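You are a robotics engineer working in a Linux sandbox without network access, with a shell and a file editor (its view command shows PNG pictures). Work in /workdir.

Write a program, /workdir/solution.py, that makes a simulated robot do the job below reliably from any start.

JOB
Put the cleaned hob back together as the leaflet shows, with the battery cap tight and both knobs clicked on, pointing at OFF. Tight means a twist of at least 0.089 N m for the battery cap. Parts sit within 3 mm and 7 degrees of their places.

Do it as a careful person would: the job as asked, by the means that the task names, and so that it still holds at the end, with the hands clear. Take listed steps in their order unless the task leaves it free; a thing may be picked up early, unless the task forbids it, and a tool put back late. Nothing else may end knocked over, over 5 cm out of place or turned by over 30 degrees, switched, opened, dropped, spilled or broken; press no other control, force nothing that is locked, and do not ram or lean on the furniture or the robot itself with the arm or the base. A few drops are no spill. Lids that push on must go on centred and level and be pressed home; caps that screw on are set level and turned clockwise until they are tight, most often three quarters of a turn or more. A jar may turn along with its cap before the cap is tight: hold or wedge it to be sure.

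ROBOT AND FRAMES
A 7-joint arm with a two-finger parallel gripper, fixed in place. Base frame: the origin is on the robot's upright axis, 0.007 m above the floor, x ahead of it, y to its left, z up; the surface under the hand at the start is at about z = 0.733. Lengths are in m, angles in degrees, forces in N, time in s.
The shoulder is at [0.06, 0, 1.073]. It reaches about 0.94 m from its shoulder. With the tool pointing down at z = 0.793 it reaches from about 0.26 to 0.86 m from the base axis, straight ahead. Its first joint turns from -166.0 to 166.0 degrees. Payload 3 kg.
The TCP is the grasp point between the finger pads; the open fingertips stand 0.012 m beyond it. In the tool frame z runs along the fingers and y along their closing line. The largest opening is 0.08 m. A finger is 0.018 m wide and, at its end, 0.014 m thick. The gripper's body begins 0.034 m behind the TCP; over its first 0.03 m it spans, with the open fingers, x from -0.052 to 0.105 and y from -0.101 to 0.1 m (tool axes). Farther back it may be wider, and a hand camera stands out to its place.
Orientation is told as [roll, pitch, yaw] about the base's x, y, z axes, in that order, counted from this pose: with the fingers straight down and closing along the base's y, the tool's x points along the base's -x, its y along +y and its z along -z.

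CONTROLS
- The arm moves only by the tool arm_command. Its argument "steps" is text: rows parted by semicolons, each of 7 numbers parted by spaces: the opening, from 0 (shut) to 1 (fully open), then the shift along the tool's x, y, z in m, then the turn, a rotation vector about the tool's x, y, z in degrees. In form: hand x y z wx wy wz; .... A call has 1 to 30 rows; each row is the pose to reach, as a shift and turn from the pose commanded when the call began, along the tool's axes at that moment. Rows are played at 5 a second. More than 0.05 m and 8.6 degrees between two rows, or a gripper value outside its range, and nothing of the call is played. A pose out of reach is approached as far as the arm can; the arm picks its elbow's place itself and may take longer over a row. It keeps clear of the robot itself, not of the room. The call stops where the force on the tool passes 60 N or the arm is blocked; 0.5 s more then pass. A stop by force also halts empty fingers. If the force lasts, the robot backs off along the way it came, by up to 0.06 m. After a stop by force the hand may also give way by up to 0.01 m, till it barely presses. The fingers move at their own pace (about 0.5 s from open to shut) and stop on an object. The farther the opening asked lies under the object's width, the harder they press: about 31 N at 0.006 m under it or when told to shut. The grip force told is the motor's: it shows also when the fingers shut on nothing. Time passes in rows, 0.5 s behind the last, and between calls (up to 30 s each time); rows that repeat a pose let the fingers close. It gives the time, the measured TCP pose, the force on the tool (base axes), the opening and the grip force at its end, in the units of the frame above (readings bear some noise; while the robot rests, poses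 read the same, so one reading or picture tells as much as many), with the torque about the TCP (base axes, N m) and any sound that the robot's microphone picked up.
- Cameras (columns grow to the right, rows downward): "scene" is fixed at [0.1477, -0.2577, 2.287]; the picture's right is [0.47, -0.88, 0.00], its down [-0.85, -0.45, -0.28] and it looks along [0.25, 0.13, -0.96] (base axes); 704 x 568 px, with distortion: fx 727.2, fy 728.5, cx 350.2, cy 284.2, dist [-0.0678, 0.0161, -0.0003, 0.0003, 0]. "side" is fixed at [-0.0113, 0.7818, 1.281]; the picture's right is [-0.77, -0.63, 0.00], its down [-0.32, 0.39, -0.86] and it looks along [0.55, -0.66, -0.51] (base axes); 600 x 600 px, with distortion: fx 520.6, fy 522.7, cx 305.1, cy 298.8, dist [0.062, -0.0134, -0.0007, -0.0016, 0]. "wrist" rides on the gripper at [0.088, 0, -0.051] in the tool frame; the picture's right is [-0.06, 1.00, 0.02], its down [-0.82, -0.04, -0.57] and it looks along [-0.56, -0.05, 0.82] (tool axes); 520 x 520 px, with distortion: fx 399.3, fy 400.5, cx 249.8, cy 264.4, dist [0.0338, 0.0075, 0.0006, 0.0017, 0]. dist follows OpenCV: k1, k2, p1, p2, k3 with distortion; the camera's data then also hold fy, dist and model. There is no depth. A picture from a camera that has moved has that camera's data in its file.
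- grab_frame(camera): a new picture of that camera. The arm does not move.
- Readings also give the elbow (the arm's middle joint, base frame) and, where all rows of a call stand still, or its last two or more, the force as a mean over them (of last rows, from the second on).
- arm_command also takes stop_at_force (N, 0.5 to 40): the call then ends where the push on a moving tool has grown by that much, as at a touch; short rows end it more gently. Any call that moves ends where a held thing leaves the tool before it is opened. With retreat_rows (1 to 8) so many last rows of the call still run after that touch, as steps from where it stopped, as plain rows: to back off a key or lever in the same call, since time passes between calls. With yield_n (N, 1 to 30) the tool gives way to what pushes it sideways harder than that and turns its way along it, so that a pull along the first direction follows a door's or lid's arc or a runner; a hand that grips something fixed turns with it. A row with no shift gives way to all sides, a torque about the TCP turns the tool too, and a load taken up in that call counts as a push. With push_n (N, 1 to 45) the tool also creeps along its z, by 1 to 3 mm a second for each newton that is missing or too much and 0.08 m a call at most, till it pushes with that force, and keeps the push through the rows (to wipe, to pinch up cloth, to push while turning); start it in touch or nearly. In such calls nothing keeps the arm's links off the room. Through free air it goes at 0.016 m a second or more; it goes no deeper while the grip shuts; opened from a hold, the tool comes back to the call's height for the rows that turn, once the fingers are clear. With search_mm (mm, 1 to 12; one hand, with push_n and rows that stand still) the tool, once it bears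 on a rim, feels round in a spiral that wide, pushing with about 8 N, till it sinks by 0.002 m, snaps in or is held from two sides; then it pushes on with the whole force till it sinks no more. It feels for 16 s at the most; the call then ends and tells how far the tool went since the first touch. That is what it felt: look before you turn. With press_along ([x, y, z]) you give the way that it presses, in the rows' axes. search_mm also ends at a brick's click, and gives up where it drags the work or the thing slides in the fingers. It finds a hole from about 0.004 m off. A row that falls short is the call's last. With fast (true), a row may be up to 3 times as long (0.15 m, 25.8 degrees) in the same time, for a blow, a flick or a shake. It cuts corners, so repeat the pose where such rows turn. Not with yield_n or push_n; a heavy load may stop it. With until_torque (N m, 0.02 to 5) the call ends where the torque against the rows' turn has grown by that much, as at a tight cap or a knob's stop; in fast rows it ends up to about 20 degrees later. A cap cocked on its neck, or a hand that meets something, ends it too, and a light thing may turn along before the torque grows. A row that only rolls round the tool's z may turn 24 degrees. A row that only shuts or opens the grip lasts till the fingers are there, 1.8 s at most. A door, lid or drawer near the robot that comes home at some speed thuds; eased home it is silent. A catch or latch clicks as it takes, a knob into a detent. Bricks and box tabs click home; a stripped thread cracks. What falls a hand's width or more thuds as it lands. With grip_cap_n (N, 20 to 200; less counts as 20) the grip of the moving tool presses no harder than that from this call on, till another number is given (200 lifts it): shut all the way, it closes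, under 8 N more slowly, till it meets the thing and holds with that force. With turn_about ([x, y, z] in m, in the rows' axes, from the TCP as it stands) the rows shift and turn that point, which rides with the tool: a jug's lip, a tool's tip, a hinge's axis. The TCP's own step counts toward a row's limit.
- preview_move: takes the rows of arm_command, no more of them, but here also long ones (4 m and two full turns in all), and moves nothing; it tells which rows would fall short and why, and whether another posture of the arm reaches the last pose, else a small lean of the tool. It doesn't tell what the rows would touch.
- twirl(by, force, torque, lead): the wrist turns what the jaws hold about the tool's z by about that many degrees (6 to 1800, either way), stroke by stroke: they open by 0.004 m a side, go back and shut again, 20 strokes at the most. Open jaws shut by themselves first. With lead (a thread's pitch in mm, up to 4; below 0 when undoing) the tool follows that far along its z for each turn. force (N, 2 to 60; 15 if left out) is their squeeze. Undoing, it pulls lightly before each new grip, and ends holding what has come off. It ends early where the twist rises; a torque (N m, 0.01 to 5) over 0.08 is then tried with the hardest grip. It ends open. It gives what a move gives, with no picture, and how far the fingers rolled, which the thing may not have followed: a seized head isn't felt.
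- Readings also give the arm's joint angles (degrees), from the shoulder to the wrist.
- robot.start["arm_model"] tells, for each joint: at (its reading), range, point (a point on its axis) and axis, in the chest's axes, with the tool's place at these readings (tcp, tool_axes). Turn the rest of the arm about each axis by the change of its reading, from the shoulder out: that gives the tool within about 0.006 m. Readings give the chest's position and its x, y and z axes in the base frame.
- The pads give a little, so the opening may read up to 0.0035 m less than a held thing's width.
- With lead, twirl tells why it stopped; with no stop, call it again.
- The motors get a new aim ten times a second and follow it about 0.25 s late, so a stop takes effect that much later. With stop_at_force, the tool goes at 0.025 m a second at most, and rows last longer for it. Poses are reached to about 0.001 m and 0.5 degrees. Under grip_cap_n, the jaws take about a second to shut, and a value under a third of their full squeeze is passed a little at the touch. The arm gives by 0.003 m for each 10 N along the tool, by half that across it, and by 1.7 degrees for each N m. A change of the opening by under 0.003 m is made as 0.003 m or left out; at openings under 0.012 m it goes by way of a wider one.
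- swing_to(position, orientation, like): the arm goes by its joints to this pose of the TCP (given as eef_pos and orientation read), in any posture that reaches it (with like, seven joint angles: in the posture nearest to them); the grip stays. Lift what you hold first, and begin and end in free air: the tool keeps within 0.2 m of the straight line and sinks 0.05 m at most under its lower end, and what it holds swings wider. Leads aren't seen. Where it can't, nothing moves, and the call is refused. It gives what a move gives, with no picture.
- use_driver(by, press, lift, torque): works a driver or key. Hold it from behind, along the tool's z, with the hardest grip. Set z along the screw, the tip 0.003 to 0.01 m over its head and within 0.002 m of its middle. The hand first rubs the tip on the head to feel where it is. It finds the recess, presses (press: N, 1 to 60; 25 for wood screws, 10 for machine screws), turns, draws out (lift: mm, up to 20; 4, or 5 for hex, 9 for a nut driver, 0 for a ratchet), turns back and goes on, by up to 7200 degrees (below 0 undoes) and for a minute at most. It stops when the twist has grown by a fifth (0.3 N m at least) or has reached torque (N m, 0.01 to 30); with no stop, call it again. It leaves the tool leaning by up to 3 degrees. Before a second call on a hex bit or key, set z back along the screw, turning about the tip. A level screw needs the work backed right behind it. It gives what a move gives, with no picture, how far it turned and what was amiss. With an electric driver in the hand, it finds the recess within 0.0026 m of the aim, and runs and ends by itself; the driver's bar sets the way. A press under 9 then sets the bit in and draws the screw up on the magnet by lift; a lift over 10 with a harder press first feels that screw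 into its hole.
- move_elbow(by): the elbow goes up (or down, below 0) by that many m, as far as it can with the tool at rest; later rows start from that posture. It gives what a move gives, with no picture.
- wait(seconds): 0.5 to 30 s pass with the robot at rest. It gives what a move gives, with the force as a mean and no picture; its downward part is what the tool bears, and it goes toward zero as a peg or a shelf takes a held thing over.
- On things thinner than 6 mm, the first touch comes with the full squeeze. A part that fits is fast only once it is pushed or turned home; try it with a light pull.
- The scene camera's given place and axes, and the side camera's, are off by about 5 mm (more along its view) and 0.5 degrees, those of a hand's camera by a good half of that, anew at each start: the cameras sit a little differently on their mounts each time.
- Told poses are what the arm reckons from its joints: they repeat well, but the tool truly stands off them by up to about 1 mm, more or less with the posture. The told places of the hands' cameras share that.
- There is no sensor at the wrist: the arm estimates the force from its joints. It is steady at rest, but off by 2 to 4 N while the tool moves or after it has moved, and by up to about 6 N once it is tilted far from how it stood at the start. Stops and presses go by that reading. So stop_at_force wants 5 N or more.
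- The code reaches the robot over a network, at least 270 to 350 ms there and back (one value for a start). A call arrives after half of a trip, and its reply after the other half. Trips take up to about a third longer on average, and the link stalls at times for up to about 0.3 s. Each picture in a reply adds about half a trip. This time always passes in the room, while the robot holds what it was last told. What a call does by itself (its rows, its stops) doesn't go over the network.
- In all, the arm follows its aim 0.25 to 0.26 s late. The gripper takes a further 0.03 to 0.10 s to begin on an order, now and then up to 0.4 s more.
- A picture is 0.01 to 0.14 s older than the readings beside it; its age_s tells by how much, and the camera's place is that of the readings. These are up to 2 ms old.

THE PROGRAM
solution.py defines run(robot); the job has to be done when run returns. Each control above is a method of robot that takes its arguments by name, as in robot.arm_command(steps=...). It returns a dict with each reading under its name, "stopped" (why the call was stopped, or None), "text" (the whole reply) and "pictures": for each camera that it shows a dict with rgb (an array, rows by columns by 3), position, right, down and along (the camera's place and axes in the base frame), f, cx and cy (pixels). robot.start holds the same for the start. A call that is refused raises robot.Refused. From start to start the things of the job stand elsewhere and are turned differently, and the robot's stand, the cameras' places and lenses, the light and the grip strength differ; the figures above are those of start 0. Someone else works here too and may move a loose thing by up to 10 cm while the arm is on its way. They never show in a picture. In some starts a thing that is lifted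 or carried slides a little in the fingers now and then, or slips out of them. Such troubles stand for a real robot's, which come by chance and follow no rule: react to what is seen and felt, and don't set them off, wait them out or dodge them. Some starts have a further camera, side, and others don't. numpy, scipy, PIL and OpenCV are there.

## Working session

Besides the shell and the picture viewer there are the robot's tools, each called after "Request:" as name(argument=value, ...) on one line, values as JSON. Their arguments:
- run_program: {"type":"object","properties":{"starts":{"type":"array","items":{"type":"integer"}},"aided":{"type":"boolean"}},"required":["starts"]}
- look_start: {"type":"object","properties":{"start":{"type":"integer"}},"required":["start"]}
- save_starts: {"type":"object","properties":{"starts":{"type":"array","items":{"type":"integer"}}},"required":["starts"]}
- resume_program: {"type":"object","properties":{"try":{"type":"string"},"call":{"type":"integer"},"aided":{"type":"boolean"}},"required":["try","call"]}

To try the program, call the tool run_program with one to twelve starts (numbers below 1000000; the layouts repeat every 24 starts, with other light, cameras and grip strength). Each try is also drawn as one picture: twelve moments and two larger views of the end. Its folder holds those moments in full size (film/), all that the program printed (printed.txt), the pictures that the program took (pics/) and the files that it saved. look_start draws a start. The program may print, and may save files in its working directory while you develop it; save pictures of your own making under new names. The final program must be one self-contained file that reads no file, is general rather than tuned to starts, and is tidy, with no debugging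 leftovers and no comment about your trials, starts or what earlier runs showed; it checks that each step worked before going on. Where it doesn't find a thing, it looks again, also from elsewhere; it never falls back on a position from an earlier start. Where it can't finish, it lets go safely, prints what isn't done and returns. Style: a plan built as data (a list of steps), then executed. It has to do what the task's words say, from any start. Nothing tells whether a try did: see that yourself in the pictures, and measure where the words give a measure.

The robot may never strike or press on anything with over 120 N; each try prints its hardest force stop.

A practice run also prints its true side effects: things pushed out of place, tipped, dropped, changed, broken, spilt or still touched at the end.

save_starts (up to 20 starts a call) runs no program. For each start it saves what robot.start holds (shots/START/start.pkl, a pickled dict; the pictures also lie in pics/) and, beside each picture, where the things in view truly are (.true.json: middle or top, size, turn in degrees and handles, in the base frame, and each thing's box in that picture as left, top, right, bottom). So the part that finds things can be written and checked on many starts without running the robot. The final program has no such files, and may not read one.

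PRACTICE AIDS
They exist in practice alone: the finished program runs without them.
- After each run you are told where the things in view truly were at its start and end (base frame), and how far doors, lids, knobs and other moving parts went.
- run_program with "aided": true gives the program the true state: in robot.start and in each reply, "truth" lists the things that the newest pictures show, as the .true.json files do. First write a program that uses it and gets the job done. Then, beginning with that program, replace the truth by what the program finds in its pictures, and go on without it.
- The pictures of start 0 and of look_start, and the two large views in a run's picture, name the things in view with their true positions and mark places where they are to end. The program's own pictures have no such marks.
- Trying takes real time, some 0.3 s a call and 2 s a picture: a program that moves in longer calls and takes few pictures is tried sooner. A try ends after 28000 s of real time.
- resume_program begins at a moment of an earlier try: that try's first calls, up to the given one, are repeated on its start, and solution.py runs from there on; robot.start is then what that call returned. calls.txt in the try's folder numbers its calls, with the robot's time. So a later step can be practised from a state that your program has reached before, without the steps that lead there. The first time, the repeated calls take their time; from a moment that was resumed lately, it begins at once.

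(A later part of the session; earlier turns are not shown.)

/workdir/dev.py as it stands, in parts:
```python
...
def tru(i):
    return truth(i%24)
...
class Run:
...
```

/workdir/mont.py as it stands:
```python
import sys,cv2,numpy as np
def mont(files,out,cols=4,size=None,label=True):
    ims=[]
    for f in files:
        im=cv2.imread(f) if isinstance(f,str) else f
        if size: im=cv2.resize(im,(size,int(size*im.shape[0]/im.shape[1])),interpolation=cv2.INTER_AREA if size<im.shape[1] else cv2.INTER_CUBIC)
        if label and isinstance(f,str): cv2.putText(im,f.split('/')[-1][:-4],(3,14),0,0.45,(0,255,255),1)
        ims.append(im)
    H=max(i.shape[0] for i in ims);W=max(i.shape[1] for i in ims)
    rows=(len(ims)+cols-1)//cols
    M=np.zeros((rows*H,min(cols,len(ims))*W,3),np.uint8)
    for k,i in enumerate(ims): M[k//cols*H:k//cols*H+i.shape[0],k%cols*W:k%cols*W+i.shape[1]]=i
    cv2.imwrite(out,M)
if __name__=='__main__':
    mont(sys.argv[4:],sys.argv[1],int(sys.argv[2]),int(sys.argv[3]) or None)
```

```bash
cd /workdir && cat src/find.py src/room.py src/dbg.py dev.py; ls runs
```

```text
# ---------------------------------------------------------------- finding the parts

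def usual_colour(views, pose, scale, points, solids=()):
    """The median colour of a shape's points, where they are in sight."""
    seen = []
    for view in views:
        pixels = view.project(pose(points * scale))
        shown = view.shows(pixels) & ~hidden(solids, pose.inverse()(view.pose.p) / scale, points, far=0.998)
        seen.extend(view.colours(pixels)[shown])
    return np.median(seen, axis=0) + 6 if len(seen) > 2 else None


def showing(views, point):
    """The views that show a point, nearest first."""
    return sorted((view for view in views if view.shows(view.project(point))),
                  key=lambda view: np.linalg.norm(view.pose.p - point))


class Finder:
    """Finds parts that stand upright on a level patch, in a set of views."""

    def __init__(self, views, low, high, floor, scale, white):
        self.views, self.floor, self.scale, self.white = views, floor, scale, white
        self.grid = Grid(low, high, 1.5 * scale)
        self.fields = {}

    def field(self, height):
        """The edges that the views agree on at a height in mm over the floor."""
        if height not in self.fields:
            total, count = np.zeros(self.grid.shape, np.complex64), np.full(self.grid.shape, 0.5, np.float32)
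            for view in self.views:
                window, image, shown = self.grid.picture(view, self.floor + height * self.scale)
                total[window] += grain(image) * shown
                count[window] += shown
            self.fields[height] = total / count
        return self.fields[height]

    def match(self, height, points, normals, blur):
        """How well the edges follow an outline, for each place of its middle."""
        half = int(np.abs(points[:, :2]).max() / 1.5) + 6
        kernel = np.zeros((2 * half + 1,) * 2, np.complex64)
        columns, rows = np.rint(points[:, :2] / 1.5).astype(int).T + half
        np.add.at(kernel, (rows, columns), (normals[:, :2] @ [1, 1j]) ** 2 / len(points))
        return sum(cv2.filter2D(part(self.field(height)), -1, cv2.GaussianBlur(part(kernel), (0, 0), blur))
                   for part in (np.real, np.imag))

    def candidates(self, kind):
        if kind.rims:
            yaws = [0]
            scores = [sum(self.match(z, circle(r, 0, 200), circle(1, 0, 200), 0.5) for r, z in kind.rims)]
        else:
            yaws = range(0, kind.period, 3)
            points, normals = outline(kind.solids, 1e4 * UP + 1)
            scores = [self.match(23, points @ turn("z", -yaw), normals @ turn("z", -yaw), 1.5) for yaw in yaws]
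        best = np.argmax(scores, axis=0)
        return [level([*self.grid.xy[cell], self.floor], yaws[best[cell]])
                for cell in zip(*peaks(np.max(scores, axis=0), 0.05, 15, 25 if kind.paints else 5))]

    def turned_to_mark(self, views, kind, pose):
        points, sign = kind.mark
        yaws = np.arange(0, 360, 3)
        places = pose.p + np.einsum("aij,nj->ani", turn("z", yaws), points) * self.scale
        score = np.zeros(len(yaws))
        for view in views:
            pixels = view.project(places)
            blue = np.log(view.colours(pixels)[..., 2] + 10)
            score += sign * ((blue - np.median(blue)) * view.shows(pixels)).mean(1)
        return level(pose.p, yaws[score.argmax()])

    def painted_right(self, views, kind, pose):
        ground = usual_colour(views, pose, self.scale, circle(kind.radius + 12, 0), kind.solids)
        for paint, points in kind.paints:
            colour = usual_colour(views, pose, self.scale, points, kind.solids)
            if colour is None or ground is None:
                return False
            red, green, blue = np.log(colour / self.white)
            tone = np.array([red - green, blue - green, np.log(colour[1] / ground[1])])
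            if (tone < PAINTS[paint][0]).any() or (tone > PAINTS[paint][1]).any():
                return False
        return True

    def find(self, kind):
        """The fits of all parts of this kind, best first."""
        found = []
        for pose in self.candidates(kind):
            views = showing(self.views, pose.p)[:4]
            if kind.mark:
                pose = self.turned_to_mark(views, kind, pose)
            if self.painted_right(views, kind, pose):
                result = fit(views, kind.layers, pose, self.scale, [2, 2, 0, 0, 0, 5 * bool(kind.period)])
                if result.support > 0.5:
                    found.append(result)
        found.sort(key=lambda result: -result.support)
        return [a for k, a in enumerate(found) if all(apart(a.pose.p, b.pose.p) > 0.02 for b in found[:k])]
# ---------------------------------------------------------------- keeping clear

TABLE_AREA = (-0.2, -0.95), (1.15, 1.0)
MARGIN_COSTS = {0: 1000, 2: 40, 4: 20, 8: 8, 14: 3}
HAND_SKIN = skin(HAND, 0.008)
FOREARM_SKIN = skin([box((-0.15, 0.04), (-0.11, 0.11), (-0.06, -0.06))], 0.012)


def raised_points(views, floor):
    """Points on whatever stands over the floor: where the views agree on a pattern at one height."""
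    grid = Grid(*TABLE_AREA, 0.0025)
    best, sharp, heights = np.zeros((3, *grid.shape), np.float32)
    for z in floor + np.arange(0, 0.3, 0.004):
        total = np.zeros((*grid.shape, 3), np.float32)
        own, count = np.zeros((2, *grid.shape), np.float32)
        for view in views:
            window, image, shown = grid.picture(view, z)
            logs = np.log(image + 12)
            pattern = logs - cv2.blur(logs, (5, 5))
            shown = cv2.erode(shown.astype(np.uint8), np.ones((7, 7)))
            pattern *= (shown / np.sqrt(cv2.blur(squared(pattern), (7, 7)) + 0.06 ** 2))[..., None]
            total[window] += pattern
            own[window] += squared(pattern)
            count[window] += shown
        agreement = (squared(total) - own) / (np.maximum(count * (count - 1), 6) + 1)
        wide = cv2.blur(agreement, (7, 7))
        better = wide > best
        best[better], sharp[better], heights[better] = wide[better], cv2.blur(agreement, (3, 3))[better], z
    keep = (best > 0.35) & (sharp > 0.55) & (heights > floor + 0.02)
    keep &= ndimage.uniform_filter(keep.astype(float), 25) > 0.09
    return np.c_[grid.xy[keep], heights[keep]]


def leaflet_points(points, floor):
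    """The board that leans back from the robot, made whole, since its blank margins show no pattern."""
    points = points[squared(points[:, :2] - SHOULDER[:2]) < 0.96 ** 2]
    if len(points) < 300:
        return points
    a, b, c = np.random.default_rng(0).choice(points, (3, 4000))
    normals = unit(np.cross(b - a, c - a))
    leaning = (np.abs(np.abs(normals[:, 2]) - 0.5) < 0.2) & ((a * normals)[:, :2].sum(1) * normals[:, 2] < 0)
    on = points[max((np.abs((points - p) @ n) < 0.005 for p, n in zip(a[leaning], normals[leaning])),
                    key=np.count_nonzero, default=[])]
    if len(on) < 300:
        return points
    for _ in range(3):
        middle = on.mean(0)
        normal = np.linalg.svd(on - middle, full_matrices=False)[2][2]
        along = unit(np.cross(UP, normal))
        on = on[np.argsort(on @ along)]
        stretch = np.cumsum(np.diff(on @ along, prepend=-9) > 0.012)
        on = on[stretch == np.bincount(stretch).argmax()]
    rise = np.cross(normal, along)
    left, right = (on[[0, -1]] - middle) @ along
    board = box(np.arange(left - 0.006, right + 0.006, 0.0014), np.arange(0, 0.3, 0.002) + floor - middle[2], (0,))
    return middle + board @ np.array([along, rise / rise[2], normal])


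class Room:
    """The heights of all that stands on the table, for keeping the arm clear of it."""

    grid = Grid(*TABLE_AREA, 0.002)

    def __init__(self, heights):
        self.widened = {}
        for margin in MARGIN_COSTS:
            disc = cv2.getStructuringElement(cv2.MORPH_ELLIPSE, (margin + 1,) * 2)
            self.widened[margin] = cv2.dilate(heights, disc)

    @classmethod
    def stamp(cls, heights, solids, pose, scale, radius):
        """Raises the heights to the tops of the solids."""
        rows, columns = cls.grid.index(pose.p + np.array([[-1], [1]]) * (radius * scale + 0.004))
        window = np.s_[rows[0]:rows[1], columns[0]:columns[1]]
        xy = cls.grid.xy[window].reshape(-1, 2)
        feet = level(pose.p, pose.yaw).inverse()(np.c_[xy, np.full(len(xy), pose.p[2])]) / scale
        for solid in solids:
            under = hidden([solid], 1e5 * UP, feet).reshape(heights[window].shape)
            heights[window] = np.maximum(heights[window], under * (pose.p[2] + solid.z[1] * scale))

    def overlap(self, points, margin):
        """How far the points would have to rise to pass all things at a margin in mm."""
        return (self.widened[margin][self.grid.index(points)] - points[:, 2]).max()

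    @staticmethod
    def body(tool):
        return np.vstack([tool(HAND_SKIN), level(wrist(tool), azimuth(wrist(tool)))(FOREARM_SKIN)])

    def cost(self, tool, finger_skin):
        """How awkward a tool pose is: 1000 or more where it can't be taken."""
        off_middle = abs(twist(tool) - TWIST_MIDDLE)
        if slack(tool) < 0 or off_middle > TWIST_RANGE:
            return 1000
        tips, body = tool(finger_skin), self.body(tool)
        cost = off_middle / 100 + 60 * max(1 - slack(tool) / 0.015, 0) ** 2
        for margin, weight in MARGIN_COSTS.items():
            cost += weight * sum([self.overlap(tips, margin) > 0, self.overlap(body, margin) > -margin / 1000])
        return cost

    def route(self, start, goal, carried):
        """Poses that lead up, over and down to the goal, with the carried points (tool frame) kept clear."""
        ends = [np.r_[azimuth(t.p), apart(t.p, SHOULDER), t.p[2], unfold(t)[3:]] for t in (start, goal)]
        routes = []
        for limit in (1.0, 0.72, 0.62, 0.5):
            inner = [np.minimum(end, [np.inf, limit, *[np.inf] * 4]) for end in ends]
            stops = [ends[0], *inner, ends[1]]
            way = [row for a, b in zip(stops, stops[1:]) for row in np.linspace(
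                a, b, int(np.ceil((np.abs(b - a) / [3, 0.025, 1, 5, 5, 6]).max())) + 1)[1:]]
            poses = [start] + [fold(np.r_[around(*row[:3]), row[3:]]) for row in way]
            height = 0.015 + max(t.p[2] + self.overlap(np.vstack([t(carried), self.body(t)]), 14) for t in poses)
            poses = [t.at_height(max(height, t.p[2])) for t in poses]
            short = min(slack(start), slack(goal), 0.01) - min(map(slack, poses))
            routes.append((height + 100 * max(short, 0) + 0.001 * len(poses), poses + [goal]))
        return min(routes, key=lambda route: route[0])[1]
import time as _time, pickle as _pk
np.set_printoptions(precision=1, suppress=True, linewidth=200)
_L = {'f': None, 'n': 0, 'depth': 0}
def _log(*a):
    if _L['f'] is None: _L['f'] = open('log.txt', 'w')
    print(f"[{_L['n']}]", *a, file=_L['f'], flush=True)
def _rel(a, b):
    d = a.inverse() @ b
    return f"{d.p*1e3} {Rotation.from_matrix(d.R).as_rotvec(degrees=True)}"
_call = Arm.call
def _c(self, control, **k):
    _L['n'] += 1
    r = _call(self, control, **k)
    t = r['text']
    extra = [l for l in t.split('\n') if not re.match(r'(t|eef_pos|orientation|contact_force|moment|opening|grasp_force|joint angles|elbow|chest \w+|joints allow.*|mean.*):|taken', l)]
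    if control != 'grab_frame':
        _log('   .', control, {a: b for a, b in k.items() if a not in ('steps', 'position', 'orientation', 'like')} or '', r['t'], r['eef_pos'], r['orientation'], 'F', r['contact_force'], 'M', r['moment'][2], 'o', r['opening'], 'J', [round(x) for x in r['joint angles']])
    if extra: _log('  !', extra)
    return r
Arm.call = _c
_fit = fit
def fit(views, layers, pose, scale, spread, search=0, mount=None):
    r = _fit(views, layers, pose, scale, spread, search, mount)
    if _L['depth']: _log('  fit', _L['depth'], len(views), 'search', search, 'd', (r.pose.p - pose.p) * 1e3, Rotation.from_matrix(r.pose.R @ pose.R.T).as_rotvec(degrees=True), 'sup %.2f n %d' % (r.support, r.points))
    return r
def _wrap(cls, name, after=None, fits=False):
    f = getattr(cls, name)
    def g(self, *a, **k):
        old = _L['depth']; _L['depth'] = name if fits else 0; t = _time.process_time()
        try:
            r = f(self, *a, **k)
        except Setback as e:
            if not getattr(e, 'seen', 0): _log('SETBACK in', name, e); e.seen = 1
            raise
        finally:
            _L['depth'] = old
        if after: after(self, r, _time.process_time() - t, *a)
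        return r
    setattr(cls, name, g)
_wrap(Scene, 'measure', fits=True); _wrap(Scene, 'track_hob', fits=True); _wrap(Fitter, 'in_hand', fits=True)
def _sv(s, r, t, *a):
    _log('SURVEY', s.hob.p * 1e3, round(s.hob.yaw, 2), round(s.scale * 1e3, 4), s.mount.p * 1e3, 'missing', [k.name for k in s.missing()], 'cpu %.0f' % t)
    _pk.dump(dict(hob=(s.hob.p, s.hob.R), scale=s.scale, mount=(s.mount.p, s.mount.R), camera=(s.camera.p, s.camera.R), white=s.white, plate=s.plate, table=s.table, heights=s.heights.astype(np.float16) * 0 + (s.heights - s.table).astype(np.float16), parts=[(p.kind.name, p.pose.p, p.pose.R) for p in s.parts]), open('survey.pkl', 'wb'))
_wrap(Scene, 'survey', _sv)
_wrap(Scene, 'search', lambda s, r, t, *a: _log('SEARCH missing', [k.name for k in s.missing()], s.parts[-1].kind.name, s.parts[-1].pose.p * 1e3, 'tilt %.0f' % s.parts[-1].pose.tilt))
def _ch(f, w, t, part, *a):
    a, b = part.pose @ w.grasp, f.scene.hob @ w.place @ w.grasp
    _log('WAY', part.kind.name, part.pose.p * 1e3, 'cost %.0f width %.0f lean %.0f twist %.0f->%.0f slack %.0f cpu %.1f' % (w.cost, w.hold.width, 180 - a.tilt, twist(a), twist(b), slack(a) * 1e3, t), w.place.p / f.scene.scale)
_wrap(Fitter, 'choose', _ch)
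_wrap(Fitter, 'inspect', lambda f, r, t, part, place: _log('INSPECT', part.kind.name, bool(r), _rel(f.scene.hob @ Pose(place.p), part.pose @ Pose(R=place.R.T))))
for _n in ('pinch', 'carry', 'seat', 'tighten', 'press'): _wrap(Fitter, _n)
import copy, dataclasses, itertools, json, glob, cv2, numpy as np, pickle
from scipy.spatial.transform import Rotation
from scipy.optimize import least_squares
from scipy.spatial import cKDTree
exec(open('/workdir/src/geo.py').read())
np.set_printoptions(precision=4,suppress=True,linewidth=200)
from mont import mont
def loadpic(f):
    d=json.load(open(f[:-4]+'.json')); d['rgb']=cv2.imread(f)[:,:,::-1].copy(); return d
def wrist(run): return sorted(glob.glob(f'/workdir/runs/{run}*/pics/*wrist.png'))
def fingers0(v):
    cv2.fillPoly(v.free,[np.array([[0,465],[55,370],[140,370],[140,455],[60,520],[0,520]]),np.array([[520,420],[495,362],[415,362],[415,450],[520,520]])],0)
    return v
def samples(v,pose,s,layers):
    eye=pose.inverse()(v.pose.p)/s
    Ps=[];Ns=[]
    for i,L in enumerate(layers):
        P,N=outline(L,eye)
        others=[x for j,M in enumerate(layers) if j!=i for x in M]
        k=~hidden(others,eye,P+0.1*N,0.995)
        Ps.append(P[k]);Ns.append(N[k])
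    P=np.vstack(Ps);N=np.vstack(Ns)
    uv=v.project(pose(P*s)); n=unit(v.project(pose((P+0.1*N)*s))-uv)
    k=v.shows(uv)
    return uv[k],n[k]
def draw(v,uv,e=None,z=3,crop=True):
    im=cv2.resize(v.rgb[:,:,::-1].astype(np.uint8),None,fx=z,fy=z,interpolation=cv2.INTER_CUBIC)
    for p in uv: cv2.circle(im,tuple(np.rint(((p+.5)*z-.5)*16).astype(int)),14,(0,255,0),-1,cv2.LINE_AA,4)
    if e is not None:
        for p in e: cv2.circle(im,tuple(np.rint(((p+.5)*z-.5)*16).astype(int)),10,(0,0,255),-1,cv2.LINE_AA,4)
    if crop and len(uv):
        c=(uv.min(0)+uv.max(0))/2*z; h=(uv.max(0)-uv.min(0)).max()/2*z+30
        im=cv2.getRectSubPix(im,(int(2*h),int(2*h)),tuple(np.rint(c)))
    return im
def measure(views,model,x0,free,reaches=(8,5,3,2,2),prior={}):
    """model(x,i,v)-> pose,s,layers (may set v.pose)"""
    x=dict(x0)
    for reach in reaches:
        E=[]
        for i,v in enumerate(views):
            uv,n=samples(v,*model(x,i,v))
            if len(uv)==0: E.append((uv,np.zeros(0),n)); continue
            o,c=v.find_edges(uv,n,reach); k=c>12
            E.append((uv[k]+o[k,None]*n[k],np.minimum(c[k]/50,1),n[k]))
        def res(z):
            y=dict(x); y.update({k:x[k]+zz-10 for k,zz in zip(free,z)}); r=[]
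            for i,(v,(e,w,en)) in enumerate(zip(views,E)):
                if len(e)==0: continue
                uv,n=samples(v,*model(y,i,v)); _,j=cKDTree(np.c_[uv,n*10]).query(np.c_[e,en*10])
                r.append(((e-uv[j])*n[j]).sum(1)*w)
            r.append([(y[k]-x0[k])/prior.get(k,30) for k in free])
            return np.concatenate(r)
        o=least_squares(res,np.full(len(free),10.),loss='cauchy',f_scale=reach/5,diff_step=1e-5,max_nfev=6)
        x.update({k:x[k]+zz-10 for k,zz in zip(free,o.x)})
    print('mad',np.median(abs(o.fun)),{k:round(float(x[k]),2) for k in free})
    return x
def truth(i):
    th={}
    for f in glob.glob(f'/workdir/shots/{i}/pics/000_*.true.json'):
        for t in json.load(open(f))['things']: th[(t['name'],tuple(t['centre']))]=t
    return list(th.values())
def start(i): return pickle.load(open(f'/workdir/shots/{i}/start.pkl','rb'))
import collections, time, re, os
from scipy import ndimage
for _f in ('arm','hobmodel','parts','fit','find'): exec(open(f'/workdir/src/{_f}.py').read())
def tru(i):
    return truth(i%24)
def finger_mask(v,cam,gap):
    for s in (-1,1):
        for c in ([(x,s*(gap/2+y),z) for x in(-9,9) for y in(0,13.5) for z in(-7,11.5)],[(x,s*(gap/2+y),z) for x in(-10,10) for y,z in((6,-6),(15,-6),(15,-22),(27,-22))],[(x,s*(gap/2+y),z) for x in(-11,11) for y in(0,27) for z in(-24,-36)]):
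            h=cv2.convexHull(np.rint(v.project(np.array(c)/1e3,cam)).astype(np.int32)); cv2.fillConvexPoly(v.free,h,0); cv2.polylines(v.free,[h],True,0,9)
def survey(d):
    hp,hR,s,mp,mR,cp,cR=pickle.load(open(d+'/cal.pkl','rb'))
    V=[View(loadpic(f),Pose(mp,mR)) for f in sorted(glob.glob(d+'/pics/*wrist.png'))]
    for v in V: finger_mask(v,Pose(cp,cR)@Pose(mp,mR),80)
    return V,Pose(hp,hR),s,int(d.split('start')[1])
exec(open('/workdir/src/room.py').read())
def survey2(d):
    i=int(d.split('start')[1]); fs=sorted(glob.glob(d+'/pics/*wrist.png')); V=[View(loadpic(f)) for f in fs]; st=start(i%24)
    cam=Pose(st['eef_pos'],turn('xyz',st['orientation'])@DOWN).inverse()@V[0].told
    V=[v.behind(*map(v.told@cam.inverse(),fingers(.08))) for v in V]
    pose,s=find_hob(V[2:8])
    r=fit(V[8:13],[HOB_MARKS],pose,s,[15,15,15,0,0,3,4,4,4,6,.5,.5,.5],search=25,mount=Pose())
    r=fit(V[2:26],[HOB_MARKS],r.pose,r.scale,[15,15,15,0,0,3,4,4,4,6,.5,.5,.5],mount=r.mount); print(r.support)
    return V[2:26],r.pose,r.scale,i
KINDS=[v for v in list(globals().values()) if isinstance(v,Kind)]
class Run:
    def __init__(s,name):
        s.d=glob.glob(f'/workdir/runs/{name}')[0]; S=pickle.load(open(s.d+'/survey.pkl','rb')); s.S=S
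        s.hob,s.mount,s.camera,s.scale=Pose(*S['hob']),Pose(*S['mount']),Pose(*S['camera']),S['scale']
        n=[int(l.split()[0]) for l in open(s.d+'/calls.txt') if 'grab_frame' in l]
        s.files=dict(zip(n,sorted(glob.glob(s.d+'/pics/*wrist.png'),key=lambda f:int(f.split('/')[-1].split('_')[0]))[1:]))
        s.open={int(m[0]):float(m[1]) for m in re.findall(r'\[(\d+)\]    \..* o ([\d.-]+) J',open(s.d+'/log.txt').read())}
    def view(s,n):
        v=View(loadpic(s.files[n]),s.mount); v.tool=v.told@s.camera.inverse(); v.gap=s.open[max(k for k in s.open if k<n)]
        return v.behind(*map(v.tool,fingers(v.gap)))
003_start0
004_start0
005_start0
007_start0
008_start0
009_start0
010_start16
010_start19
010_start4
010_start8
011_start0
011_start11
011_start13
011_start2
011_start20
011_start21
011_start22
011_start7
012_start19
012_start20
012_start8
013_start19
014_start19
015_start0
```

View /workdir/start0/pics/000_scene.png

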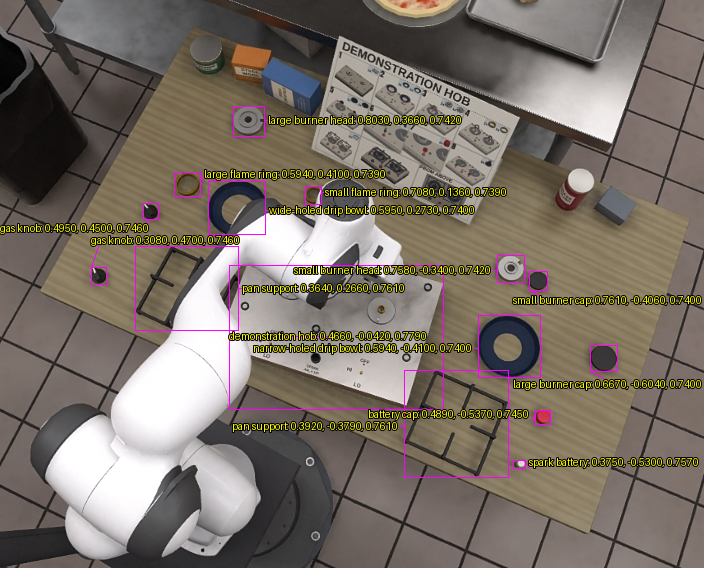

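```bash
cd /workdir && grep -v '^\[[0-9]*\]    \.' runs/015_start0/log.txt | cut -c1-150 | sed -n 1,140p
```

```text
[52] SURVEY [466.1 -41.8 799.8] -79.86 0.9434 [ 0.   2.8 -7.7] missing [] cpu 21
[52] WAY wide-holed drip bowl [593.8 274.2 733.8] cost 0 width 4 lean 14 twist 43->43 slack 118 cpu 0.4 [-105.   40.    0.]
[55]   fit measure 1 search 0 d [ 0.8 -0.5  0. ] [0. 0. 0.] sup 0.76 n 250
[55]   fit measure 1 search 20 d [ 0.8 -0.5  0. ] [0. 0. 0.] sup 0.76 n 250
[58]   fit measure 2 search 0 d [-0.3 -0.1  0.3] [0. 0. 0.] sup 0.72 n 426
[65]   fit in_hand 1 search 0 d [-2.6 -1.1 -1.8] [ 0.6 -0.  -0. ] sup 0.78 n 167
[65]   fit in_hand 1 search 30 d [-2.6 -1.1 -1.8] [ 0.6 -0.   0. ] sup 0.78 n 167
[65]   fit track_hob 1 search 0 d [-0.2 -0.4  0.5] [ 0.   0.  -0.1] sup 0.91 n 132
[67]   ! ["stopped in row 21: the force on the tool changed by as much as was asked; the commanded pose now lies on the row's line, as far along as th
[74]   fit track_hob 2 search 0 d [ 0.3  0.1 -0. ] [0. 0. 0.] sup 0.93 n 662
[74]   fit measure 2 search 0 d [ 0.2  1.5 -0.4] [-1.6 -0.5 -0. ] sup 0.65 n 518
[74]   fit measure 2 search 20 d [ 0.1  1.5 -0.4] [-1.6 -0.5  0. ] sup 0.65 n 518
[74] INSPECT wide-holed drip bowl True [-1.4  0.1  0.1] [ 0.2 -1.6 -0. ]
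[74] WAY narrow-holed drip bowl [ 593.9 -408.7  733.8] cost 0 width 4 lean 14 twist 42->47 slack 48 cpu 0.4 [105.  40.   0.]
[78]   fit measure 1 search 0 d [-0.1 -0.4  0. ] [0. 0. 0.] sup 0.88 n 250
[78]   fit measure 1 search 20 d [-0.1 -0.4  0. ] [0. 0. 0.] sup 0.88 n 250
[81]   fit measure 2 search 0 d [-0.1 -0.1  0.2] [0. 0. 0.] sup 0.82 n 442
[87]   fit in_hand 1 search 0 d [-5.  -1.7 -2.2] [0.8 0.3 0. ] sup 0.79 n 173
[87]   fit in_hand 1 search 30 d [-5.  -1.7 -2.2] [0.8 0.3 0. ] sup 0.79 n 173
[87]   fit track_hob 1 search 0 d [-0.1  0.3  0.3] [0. 0. 0.] sup 0.97 n 64
[89]   ! ["stopped in row 21: the force on the tool changed by as much as was asked; the commanded pose now lies on the row's line, as far along as th
[96]   fit track_hob 2 search 0 d [-0.   0.1 -0.1] [ 0.  0. -0.] sup 0.96 n 641
[96]   fit measure 2 search 0 d [ 0.9  1.1 -0.2] [-0.4  0.3 -0. ] sup 0.63 n 506
[96]   fit measure 2 search 20 d [ 0.9  1.1 -0.2] [-0.4  0.3  0. ] sup 0.63 n 506
[96] INSPECT narrow-holed drip bowl True [-0.9  1.1  0.2] [-0.3 -0.3  0. ]
[96] WAY large burner head [801.4 368.1 733.8] cost 27 width 76 lean 25 twist 132->47 slack 16 cpu 0.5 [-105.   40.    5.]
[100]   fit measure 1 search 0 d [ 0.7 -0.5  0. ] [0.  0.  0.1] sup 0.60 n 363
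[100]   fit measure 1 search 20 d [ 0.7 -0.5  0. ] [0.  0.  0.2] sup 0.60 n 363
[103]   fit measure 2 search 0 d [ 0.2 -0.7  0.4] [0.  0.  0.2] sup 0.55 n 724
[110]   fit in_hand 1 search 0 d [0.4 0.  0.9] [-0.   2.9  0. ] sup 0.21 n 315
[110]   fit in_hand 1 search 30 d [ 2.6  0.  -2.1] [0.  0.9 0. ] sup 0.17 n 307
[110]   fit track_hob 1 search 0 d [-0.1 -0.1 -0.1] [0.  0.  0.1] sup 0.95 n 148
[112]   ! ["stopped in row 10: the force on the tool changed by as much as was asked; the commanded pose now lies on the row's line, as far along as t
[120]   fit track_hob 2 search 0 d [0.  0.1 0.1] [ 0.  0. -0.] sup 0.95 n 684
[120]   fit measure 2 search 0 d [0.4 0.7 1.3] [ 0.4 -0.7 -0.6] sup 0.65 n 722
[120]   fit measure 2 search 20 d [0.4 0.7 1.3] [ 0.4 -0.6 -0.7] sup 0.65 n 722
[120] INSPECT large burner head True [-0.6  0.4  1.1] [ 0.7  0.2 -0.6]
[120] WAY small burner head [ 758.1 -338.6  733.8] cost 4 width 60 lean 0 twist 114->-34 slack 21 cpu 0.4 [105.  40.   5.]
[124]   fit measure 1 search 0 d [-0.1 -1.1  0. ] [ 0.   0.  -0.3] sup 0.53 n 329
[124]   fit measure 1 search 20 d [-0.1 -1.1  0. ] [ 0.   0.  -0.3] sup 0.53 n 329
[127]   fit measure 2 search 0 d [-0.1 -0.1 -0. ] [0.  0.  0.2] sup 0.46 n 632
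[134]   fit in_hand 1 search 0 d [-0.1  0.   0.4] [ 0.  -1.3  0. ] sup 0.26 n 242
[134]   fit in_hand 1 search 30 d [-4.3  0.   3.8] [-0.  -5.2 -0. ] sup 0.27 n 258
[134]   fit track_hob 1 search 0 d [-0.   0.2  0.4] [ 0.  0. -0.] sup 0.92 n 61
[143]   fit track_hob 2 search 0 d [-0.1 -0.5 -0. ] [0. 0. 0.] sup 0.93 n 453
[143]   fit measure 2 search 0 d [0.5 0.3 0.3] [-0.5 -1.2 -0.2] sup 0.52 n 656
[143]   fit measure 2 search 20 d [0.5 0.3 0.3] [-0.5 -1.2 -0.2] sup 0.52 n 656
[143] INSPECT small burner head True [-0.7  0.8  0.7] [ 1.1 -0.7 -0.2]
[143] WAY large flame ring [592.2 410.7 733.8] cost 3 width 59 lean 0 twist 42->7 slack 123 cpu 0.5 [-105.   40.   19.]
[147]   fit measure 1 search 0 d [ 0.7 -0.5  0. ] [0. 0. 0.] sup 0.90 n 657
[147]   fit measure 1 search 20 d [ 0.7 -0.5  0. ] [0. 0. 0.] sup 0.90 n 657
[150]   fit measure 2 search 0 d [-0.1 -0.3  0.6] [0. 0. 0.] sup 0.90 n 1241
[157]   fit in_hand 1 search 0 d [-2.1  0.   1.5] [-0.  -1.2  0. ] sup 0.49 n 391
[157]   fit in_hand 1 search 30 d [-2.1  0.   1.5] [ 0.  -1.2  0. ] sup 0.49 n 391
[157]   fit track_hob 1 search 0 d [-0.1  0.3  0.4] [ 0.   0.  -0.2] sup 0.86 n 121
[166]   fit track_hob 2 search 0 d [ 0.2 -0.4  0.2] [0.  0.  0.2] sup 0.94 n 577
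[166]   fit measure 2 search 0 d [-1.5  0.7  0.6] [ 0.7 -0.4  0. ] sup 0.79 n 1289
[166]   fit measure 2 search 20 d [-1.5  0.7  0.6] [ 0.7 -0.4 -0. ] sup 0.79 n 1289
[166] INSPECT large flame ring True [-1.3 -1.2  0.8] [ 0.5  0.6 -0.2]
[166] WAY small flame ring [707.  136.8 733.8] cost 3 width 43 lean 0 twist 38->46 slack 134 cpu 0.5 [105.  40.  19.]
[170]   fit measure 1 search 0 d [ 0.5 -0.4  0. ] [0. 0. 0.] sup 0.82 n 472
[170]   fit measure 1 search 20 d [ 0.5 -0.4  0. ] [0. 0. 0.] sup 0.82 n 472
[173]   fit measure 2 search 0 d [-0.3 -0.   0.4] [0. 0. 0.] sup 0.82 n 882
[180]   fit in_hand 1 search 0 d [-2.   0.   1.3] [ 0.  -0.9 -0. ] sup 0.45 n 271
[180]   fit in_hand 1 search 30 d [-2.   0.   1.3] [ 0.  -0.9 -0. ] sup 0.45 n 271
[180]   fit track_hob 1 search 0 d [-0.2 -0.1  0.1] [0.  0.  0.1] sup 0.88 n 73
[189]   fit track_hob 2 search 0 d [ 0.2  0.4 -0.3] [ 0.  0. -0.] sup 0.96 n 431
[189]   fit measure 2 search 0 d [-0.8 -0.4  0.5] [-0.6 -0.7 -0. ] sup 0.77 n 924
[189]   fit measure 2 search 20 d [-0.8 -0.4  0.5] [-0.6 -0.6 -0. ] sup 0.77 n 923
[189] INSPECT small flame ring True [ 0.6 -1.   0.8] [ 0.5 -0.7  0. ]
[189] WAY large burner cap [ 667.9 -602.8  733.8] cost 19 width 59 lean 30 twist 160->42 slack 15 cpu 0.4 [-105.    40.    22.7]
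[193]   fit measure 1 search 0 d [-0.  -1.7  0. ] [0. 0. 0.] sup 1.00 n 131
[193]   fit measure 1 search 20 d [-0.  -1.7  0. ] [0. 0. 0.] sup 1.00 n 131
[196]   fit measure 2 search 0 d [-0.5  0.2 -0.5] [0. 0. 0.] sup 0.97 n 261
[203]   fit in_hand 1 search 0 d [ 3.1  0.  -1.6] [0.  4.3 0. ] sup 0.53 n 100
[203]   fit in_hand 1 search 30 d [ 3.1  0.  -1.6] [-0.   4.3  0. ] sup 0.53 n 100
[203]   fit track_hob 1 search 0 d [-0.2  0.3 -0.2] [0. 0. 0.] sup 0.97 n 258
[205]   ! ["stopped in row 3: the force on the tool changed by as much as was asked; the commanded pose now lies on the row's line, as far along as th
[207]   fit in_hand 1 search 0 d [-0.4  0.  -0.1] [-0. -2. -0.] sup 0.52 n 100
[207]   fit in_hand 1 search 30 d [-0.4  0.  -0.1] [-0. -2.  0.] sup 0.52 n 100
[207]   fit track_hob 1 search 0 d [ 0.3 -0.2 -0.1] [0. 0. 0.] sup 0.94 n 225
[209]   ! ["stopped in row 5: the force on the tool changed by as much as was asked; the commanded pose now lies on the row's line, as far along as th
[211]   fit in_hand 1 search 0 d [0.7 0.  0.3] [-0.   3.7  0. ] sup 0.49 n 99
[211]   fit in_hand 1 search 30 d [0.7 0.  0.3] [ 0.   3.7 -0. ] sup 0.49 n 99
[211]   fit track_hob 1 search 0 d [-0.   0.  -0.2] [0. 0. 0.] sup 0.96 n 245
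[213]   ! ["stopped in row 5: the force on the tool changed by as much as was asked; the commanded pose now lies on the row's line, as far along as th
[215]   fit in_hand 1 search 0 d [0.6 0.  0.3] [-0.   3.2  0. ] sup 0.54 n 98
[215]   fit in_hand 1 search 30 d [0.6 0.  0.3] [0.  3.2 0. ] sup 0.54 n 98
[215]   fit track_hob 1 search 0 d [-0.2 -0.1 -0.1] [0. 0. 0.] sup 0.94 n 209
[217]   ! ["stopped in row 4: the force on the tool changed by as much as was asked; the commanded pose now lies on the row's line, as far along as th
[219]   fit in_hand 1 search 0 d [-0.2  0.  -0.2] [ 0.  -1.8 -0. ] sup 0.45 n 100
[219]   fit in_hand 1 search 30 d [-0.2  0.  -0.2] [-0.  -1.8 -0. ] sup 0.45 n 100
[219]   fit track_hob 1 search 0 d [ 0.2 -0.2 -0.1] [ 0.  0. -0.] sup 0.93 n 194
[221]   ! ["stopped in row 4: the force on the tool changed by as much as was asked; the commanded pose now lies on the row's line, as far along as th
[223]   fit in_hand 1 search 0 d [-0.1  0.  -0.2] [ 0.  -1.3  0. ] sup 0.54 n 99
[223]   fit in_hand 1 search 30 d [-0.1  0.  -0.2] [-0.  -1.3 -0. ] sup 0.54 n 99
[223]   fit track_hob 1 search 0 d [-0.   0.2 -0. ] [ 0.  0. -0.] sup 0.91 n 185
[225]   ! ["stopped in row 4: the force on the tool changed by as much as was asked; the commanded pose now lies on the row's line, as far along as th
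[227]   fit in_hand 1 search 0 d [-0.   0.  -0.1] [ 0.  -0.8 -0. ] sup 0.52 n 99
[227]   fit in_hand 1 search 30 d [-0.1  0.  -0.1] [ 0.  -0.9 -0. ] sup 0.52 n 99
[227]   fit track_hob 1 search 0 d [-0.1 -0.2  0. ] [0. 0. 0.] sup 0.94 n 203
[229]   ! ["stopped in row 5: the force on the tool changed by as much as was asked; the commanded pose now lies on the row's line, as far along as th
[231]   fit in_hand 1 search 0 d [0.5 0.  0.3] [-0.   2.9  0. ] sup 0.57 n 97
[231]   fit in_hand 1 search 30 d [ 0.1  0.  -3.2] [-0.   3.3 -0. ] sup 0.33 n 89
[231]   fit track_hob 1 search 0 d [-0.   0.1  0.1] [0. 0. 0.] sup 0.96 n 191
[233]   ! ["stopped in row 4: the force on the tool changed by as much as was asked; the commanded pose now lies on the row's line, as far along as th
[234] SETBACK in carry the large burner cap doesn't go into its seat
```

```bash
cd /workdir && cat mont.py; python3 -c "
from dev import *
for t in tru(0): print(t)
" | cut -c1-330 | head -24
```

```text
import sys,cv2,numpy as np
def mont(files,out,cols=4,size=None,label=True):
    ims=[]
    for f in files:
        im=cv2.imread(f) if isinstance(f,str) else f
        if size: im=cv2.resize(im,(size,int(size*im.shape[0]/im.shape[1])),interpolation=cv2.INTER_AREA if size<im.shape[1] else cv2.INTER_CUBIC)
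        if label and isinstance(f,str): cv2.putText(im,f.split('/')[-1][:-4],(3,14),0,0.45,(0,255,255),1)
        ims.append(im)
    H=max(i.shape[0] for i in ims);W=max(i.shape[1] for i in ims)
    rows=(len(ims)+cols-1)//cols
    M=np.zeros((rows*H,min(cols,len(ims))*W,3),np.uint8)
    for k,i in enumerate(ims): M[k//cols*H:k//cols*H+i.shape[0],k%cols*W:k%cols*W+i.shape[1]]=i
    cv2.imwrite(out,M)
if __name__=='__main__':
    mont(sys.argv[4:],sys.argv[1],int(sys.argv[2]),int(sys.argv[3]) or None)
{'name': 'demonstration hob', 'centre': [0.466, -0.042, 0.779], 'size': [0.415, 0.273, 0.091], 'yaw': -80.0, 'tilt': 0, 'foot_top_z': [0.733, 0.825], 'box': [229, 265, 443, 409]}
{'name': 'wide-holed drip bowl', 'centre': [0.595, 0.273, 0.74], 'size': [0.136, 0.132, 0.013], 'yaw': -55.0, 'tilt': 0, 'foot_top_z': [0.733, 0.746], 'box': [208, 181, 265, 234]}
{'name': 'large burner head', 'centre': [0.803, 0.366, 0.742], 'size': [0.072, 0.072, 0.018], 'yaw': 24.0, 'tilt': 0, 'foot_top_z': [0.733, 0.751], 'box': [233, 106, 264, 136]}
{'name': 'large flame ring', 'centre': [0.594, 0.41, 0.739], 'size': [0.056, 0.056, 0.011], 'yaw': 96.0, 'tilt': 0, 'foot_top_z': [0.733, 0.745], 'box': [174, 172, 200, 196]}
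{'name': 'large burner cap', 'centre': [0.667, -0.604, 0.74], 'size': [0.057, 0.057, 0.014], 'yaw': 71.0, 'tilt': 0, 'foot_top_z': [0.733, 0.747], 'box': [590, 345, 617, 371]}
{'name': 'pan support', 'centre': [0.364, 0.266, 0.761], 'size': [0.167, 0.167, 0.056], 'yaw': -87.0, 'tilt': 0, 'foot_top_z': [0.733, 0.789], 'box': [135, 246, 238, 330]}
{'name': 'narrow-holed drip bowl', 'centre': [0.594, -0.41, 0.74], 'size': [0.136, 0.132, 0.013], 'yaw': -70.0, 'tilt': 0, 'foot_top_z': [0.733, 0.746], 'box': [478, 315, 540, 377]}
{'name': 'small burner head', 'centre': [0.758, -0.34, 0.742], 'size': [0.057, 0.057, 0.018], 'yaw': 58.0, 'tilt': 0, 'foot_top_z': [0.733, 0.751], 'box': [497, 255, 524, 282]}
{'name': 'small flame ring', 'centre': [0.708, 0.136, 0.739], 'size': [0.041, 0.041, 0.011], 'yaw': 131.0, 'tilt': 0, 'foot_top_z': [0.733, 0.745], 'box': [305, 186, 321, 204]}
{'name': 'small burner cap', 'centre': [0.761, -0.406, 0.74], 'size': [0.041, 0.041, 0.014], 'yaw': -43.0, 'tilt': 0, 'foot_top_z': [0.733, 0.747], 'box': [529, 271, 547, 290]}
{'name': 'pan support', 'centre': [0.392, -0.379, 0.761], 'size': [0.167, 0.167, 0.056], 'yaw': -87.0, 'tilt': 0, 'foot_top_z': [0.733, 0.789], 'box': [404, 370, 508, 477]}
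{'name': 'spark battery', 'centre': [0.375, -0.53, 0.757], 'size': [0.013, 0.013, 0.047], 'yaw': 95.0, 'tilt': 0, 'foot_top_z': [0.733, 0.781], 'box': [513, 460, 525, 468]}
{'name': 'gas knob', 'centre': [0.308, 0.47, 0.746], 'size': [0.034, 0.034, 0.024], 'yaw': -35.0, 'tilt': 0, 'foot_top_z': [0.733, 0.758], 'box': [91, 267, 106, 284]}
{'name': 'gas knob', 'centre': [0.495, 0.45, 0.746], 'size': [0.034, 0.034, 0.024], 'yaw': -23.0, 'tilt': 0, 'foot_top_z': [0.733, 0.758], 'box': [143, 203, 158, 219]}
{'name': 'battery cap', 'centre': [0.489, -0.537, 0.745], 'size': [0.028, 0.028, 0.023], 'yaw': 7.0, 'tilt': 0, 'foot_top_z': [0.733, 0.756], 'box': [535, 410, 550, 424]}
```

```bash
cd /workdir && cat > t6.py <<'E'
from dev import *
r=Run('015_start0')
ims=[]
for n in (103,110,118,120,134,157,166,203):
    k=max(x for x in r.files if x<=n)
    im=cv2.imread(r.files[k]); cv2.putText(im,str(k),(3,14),0,.5,(0,255,255)); ims.append(im)
mont(ims,'v/a.png',4,480)
E
python3 t6.py
```

```text
(no output)
```

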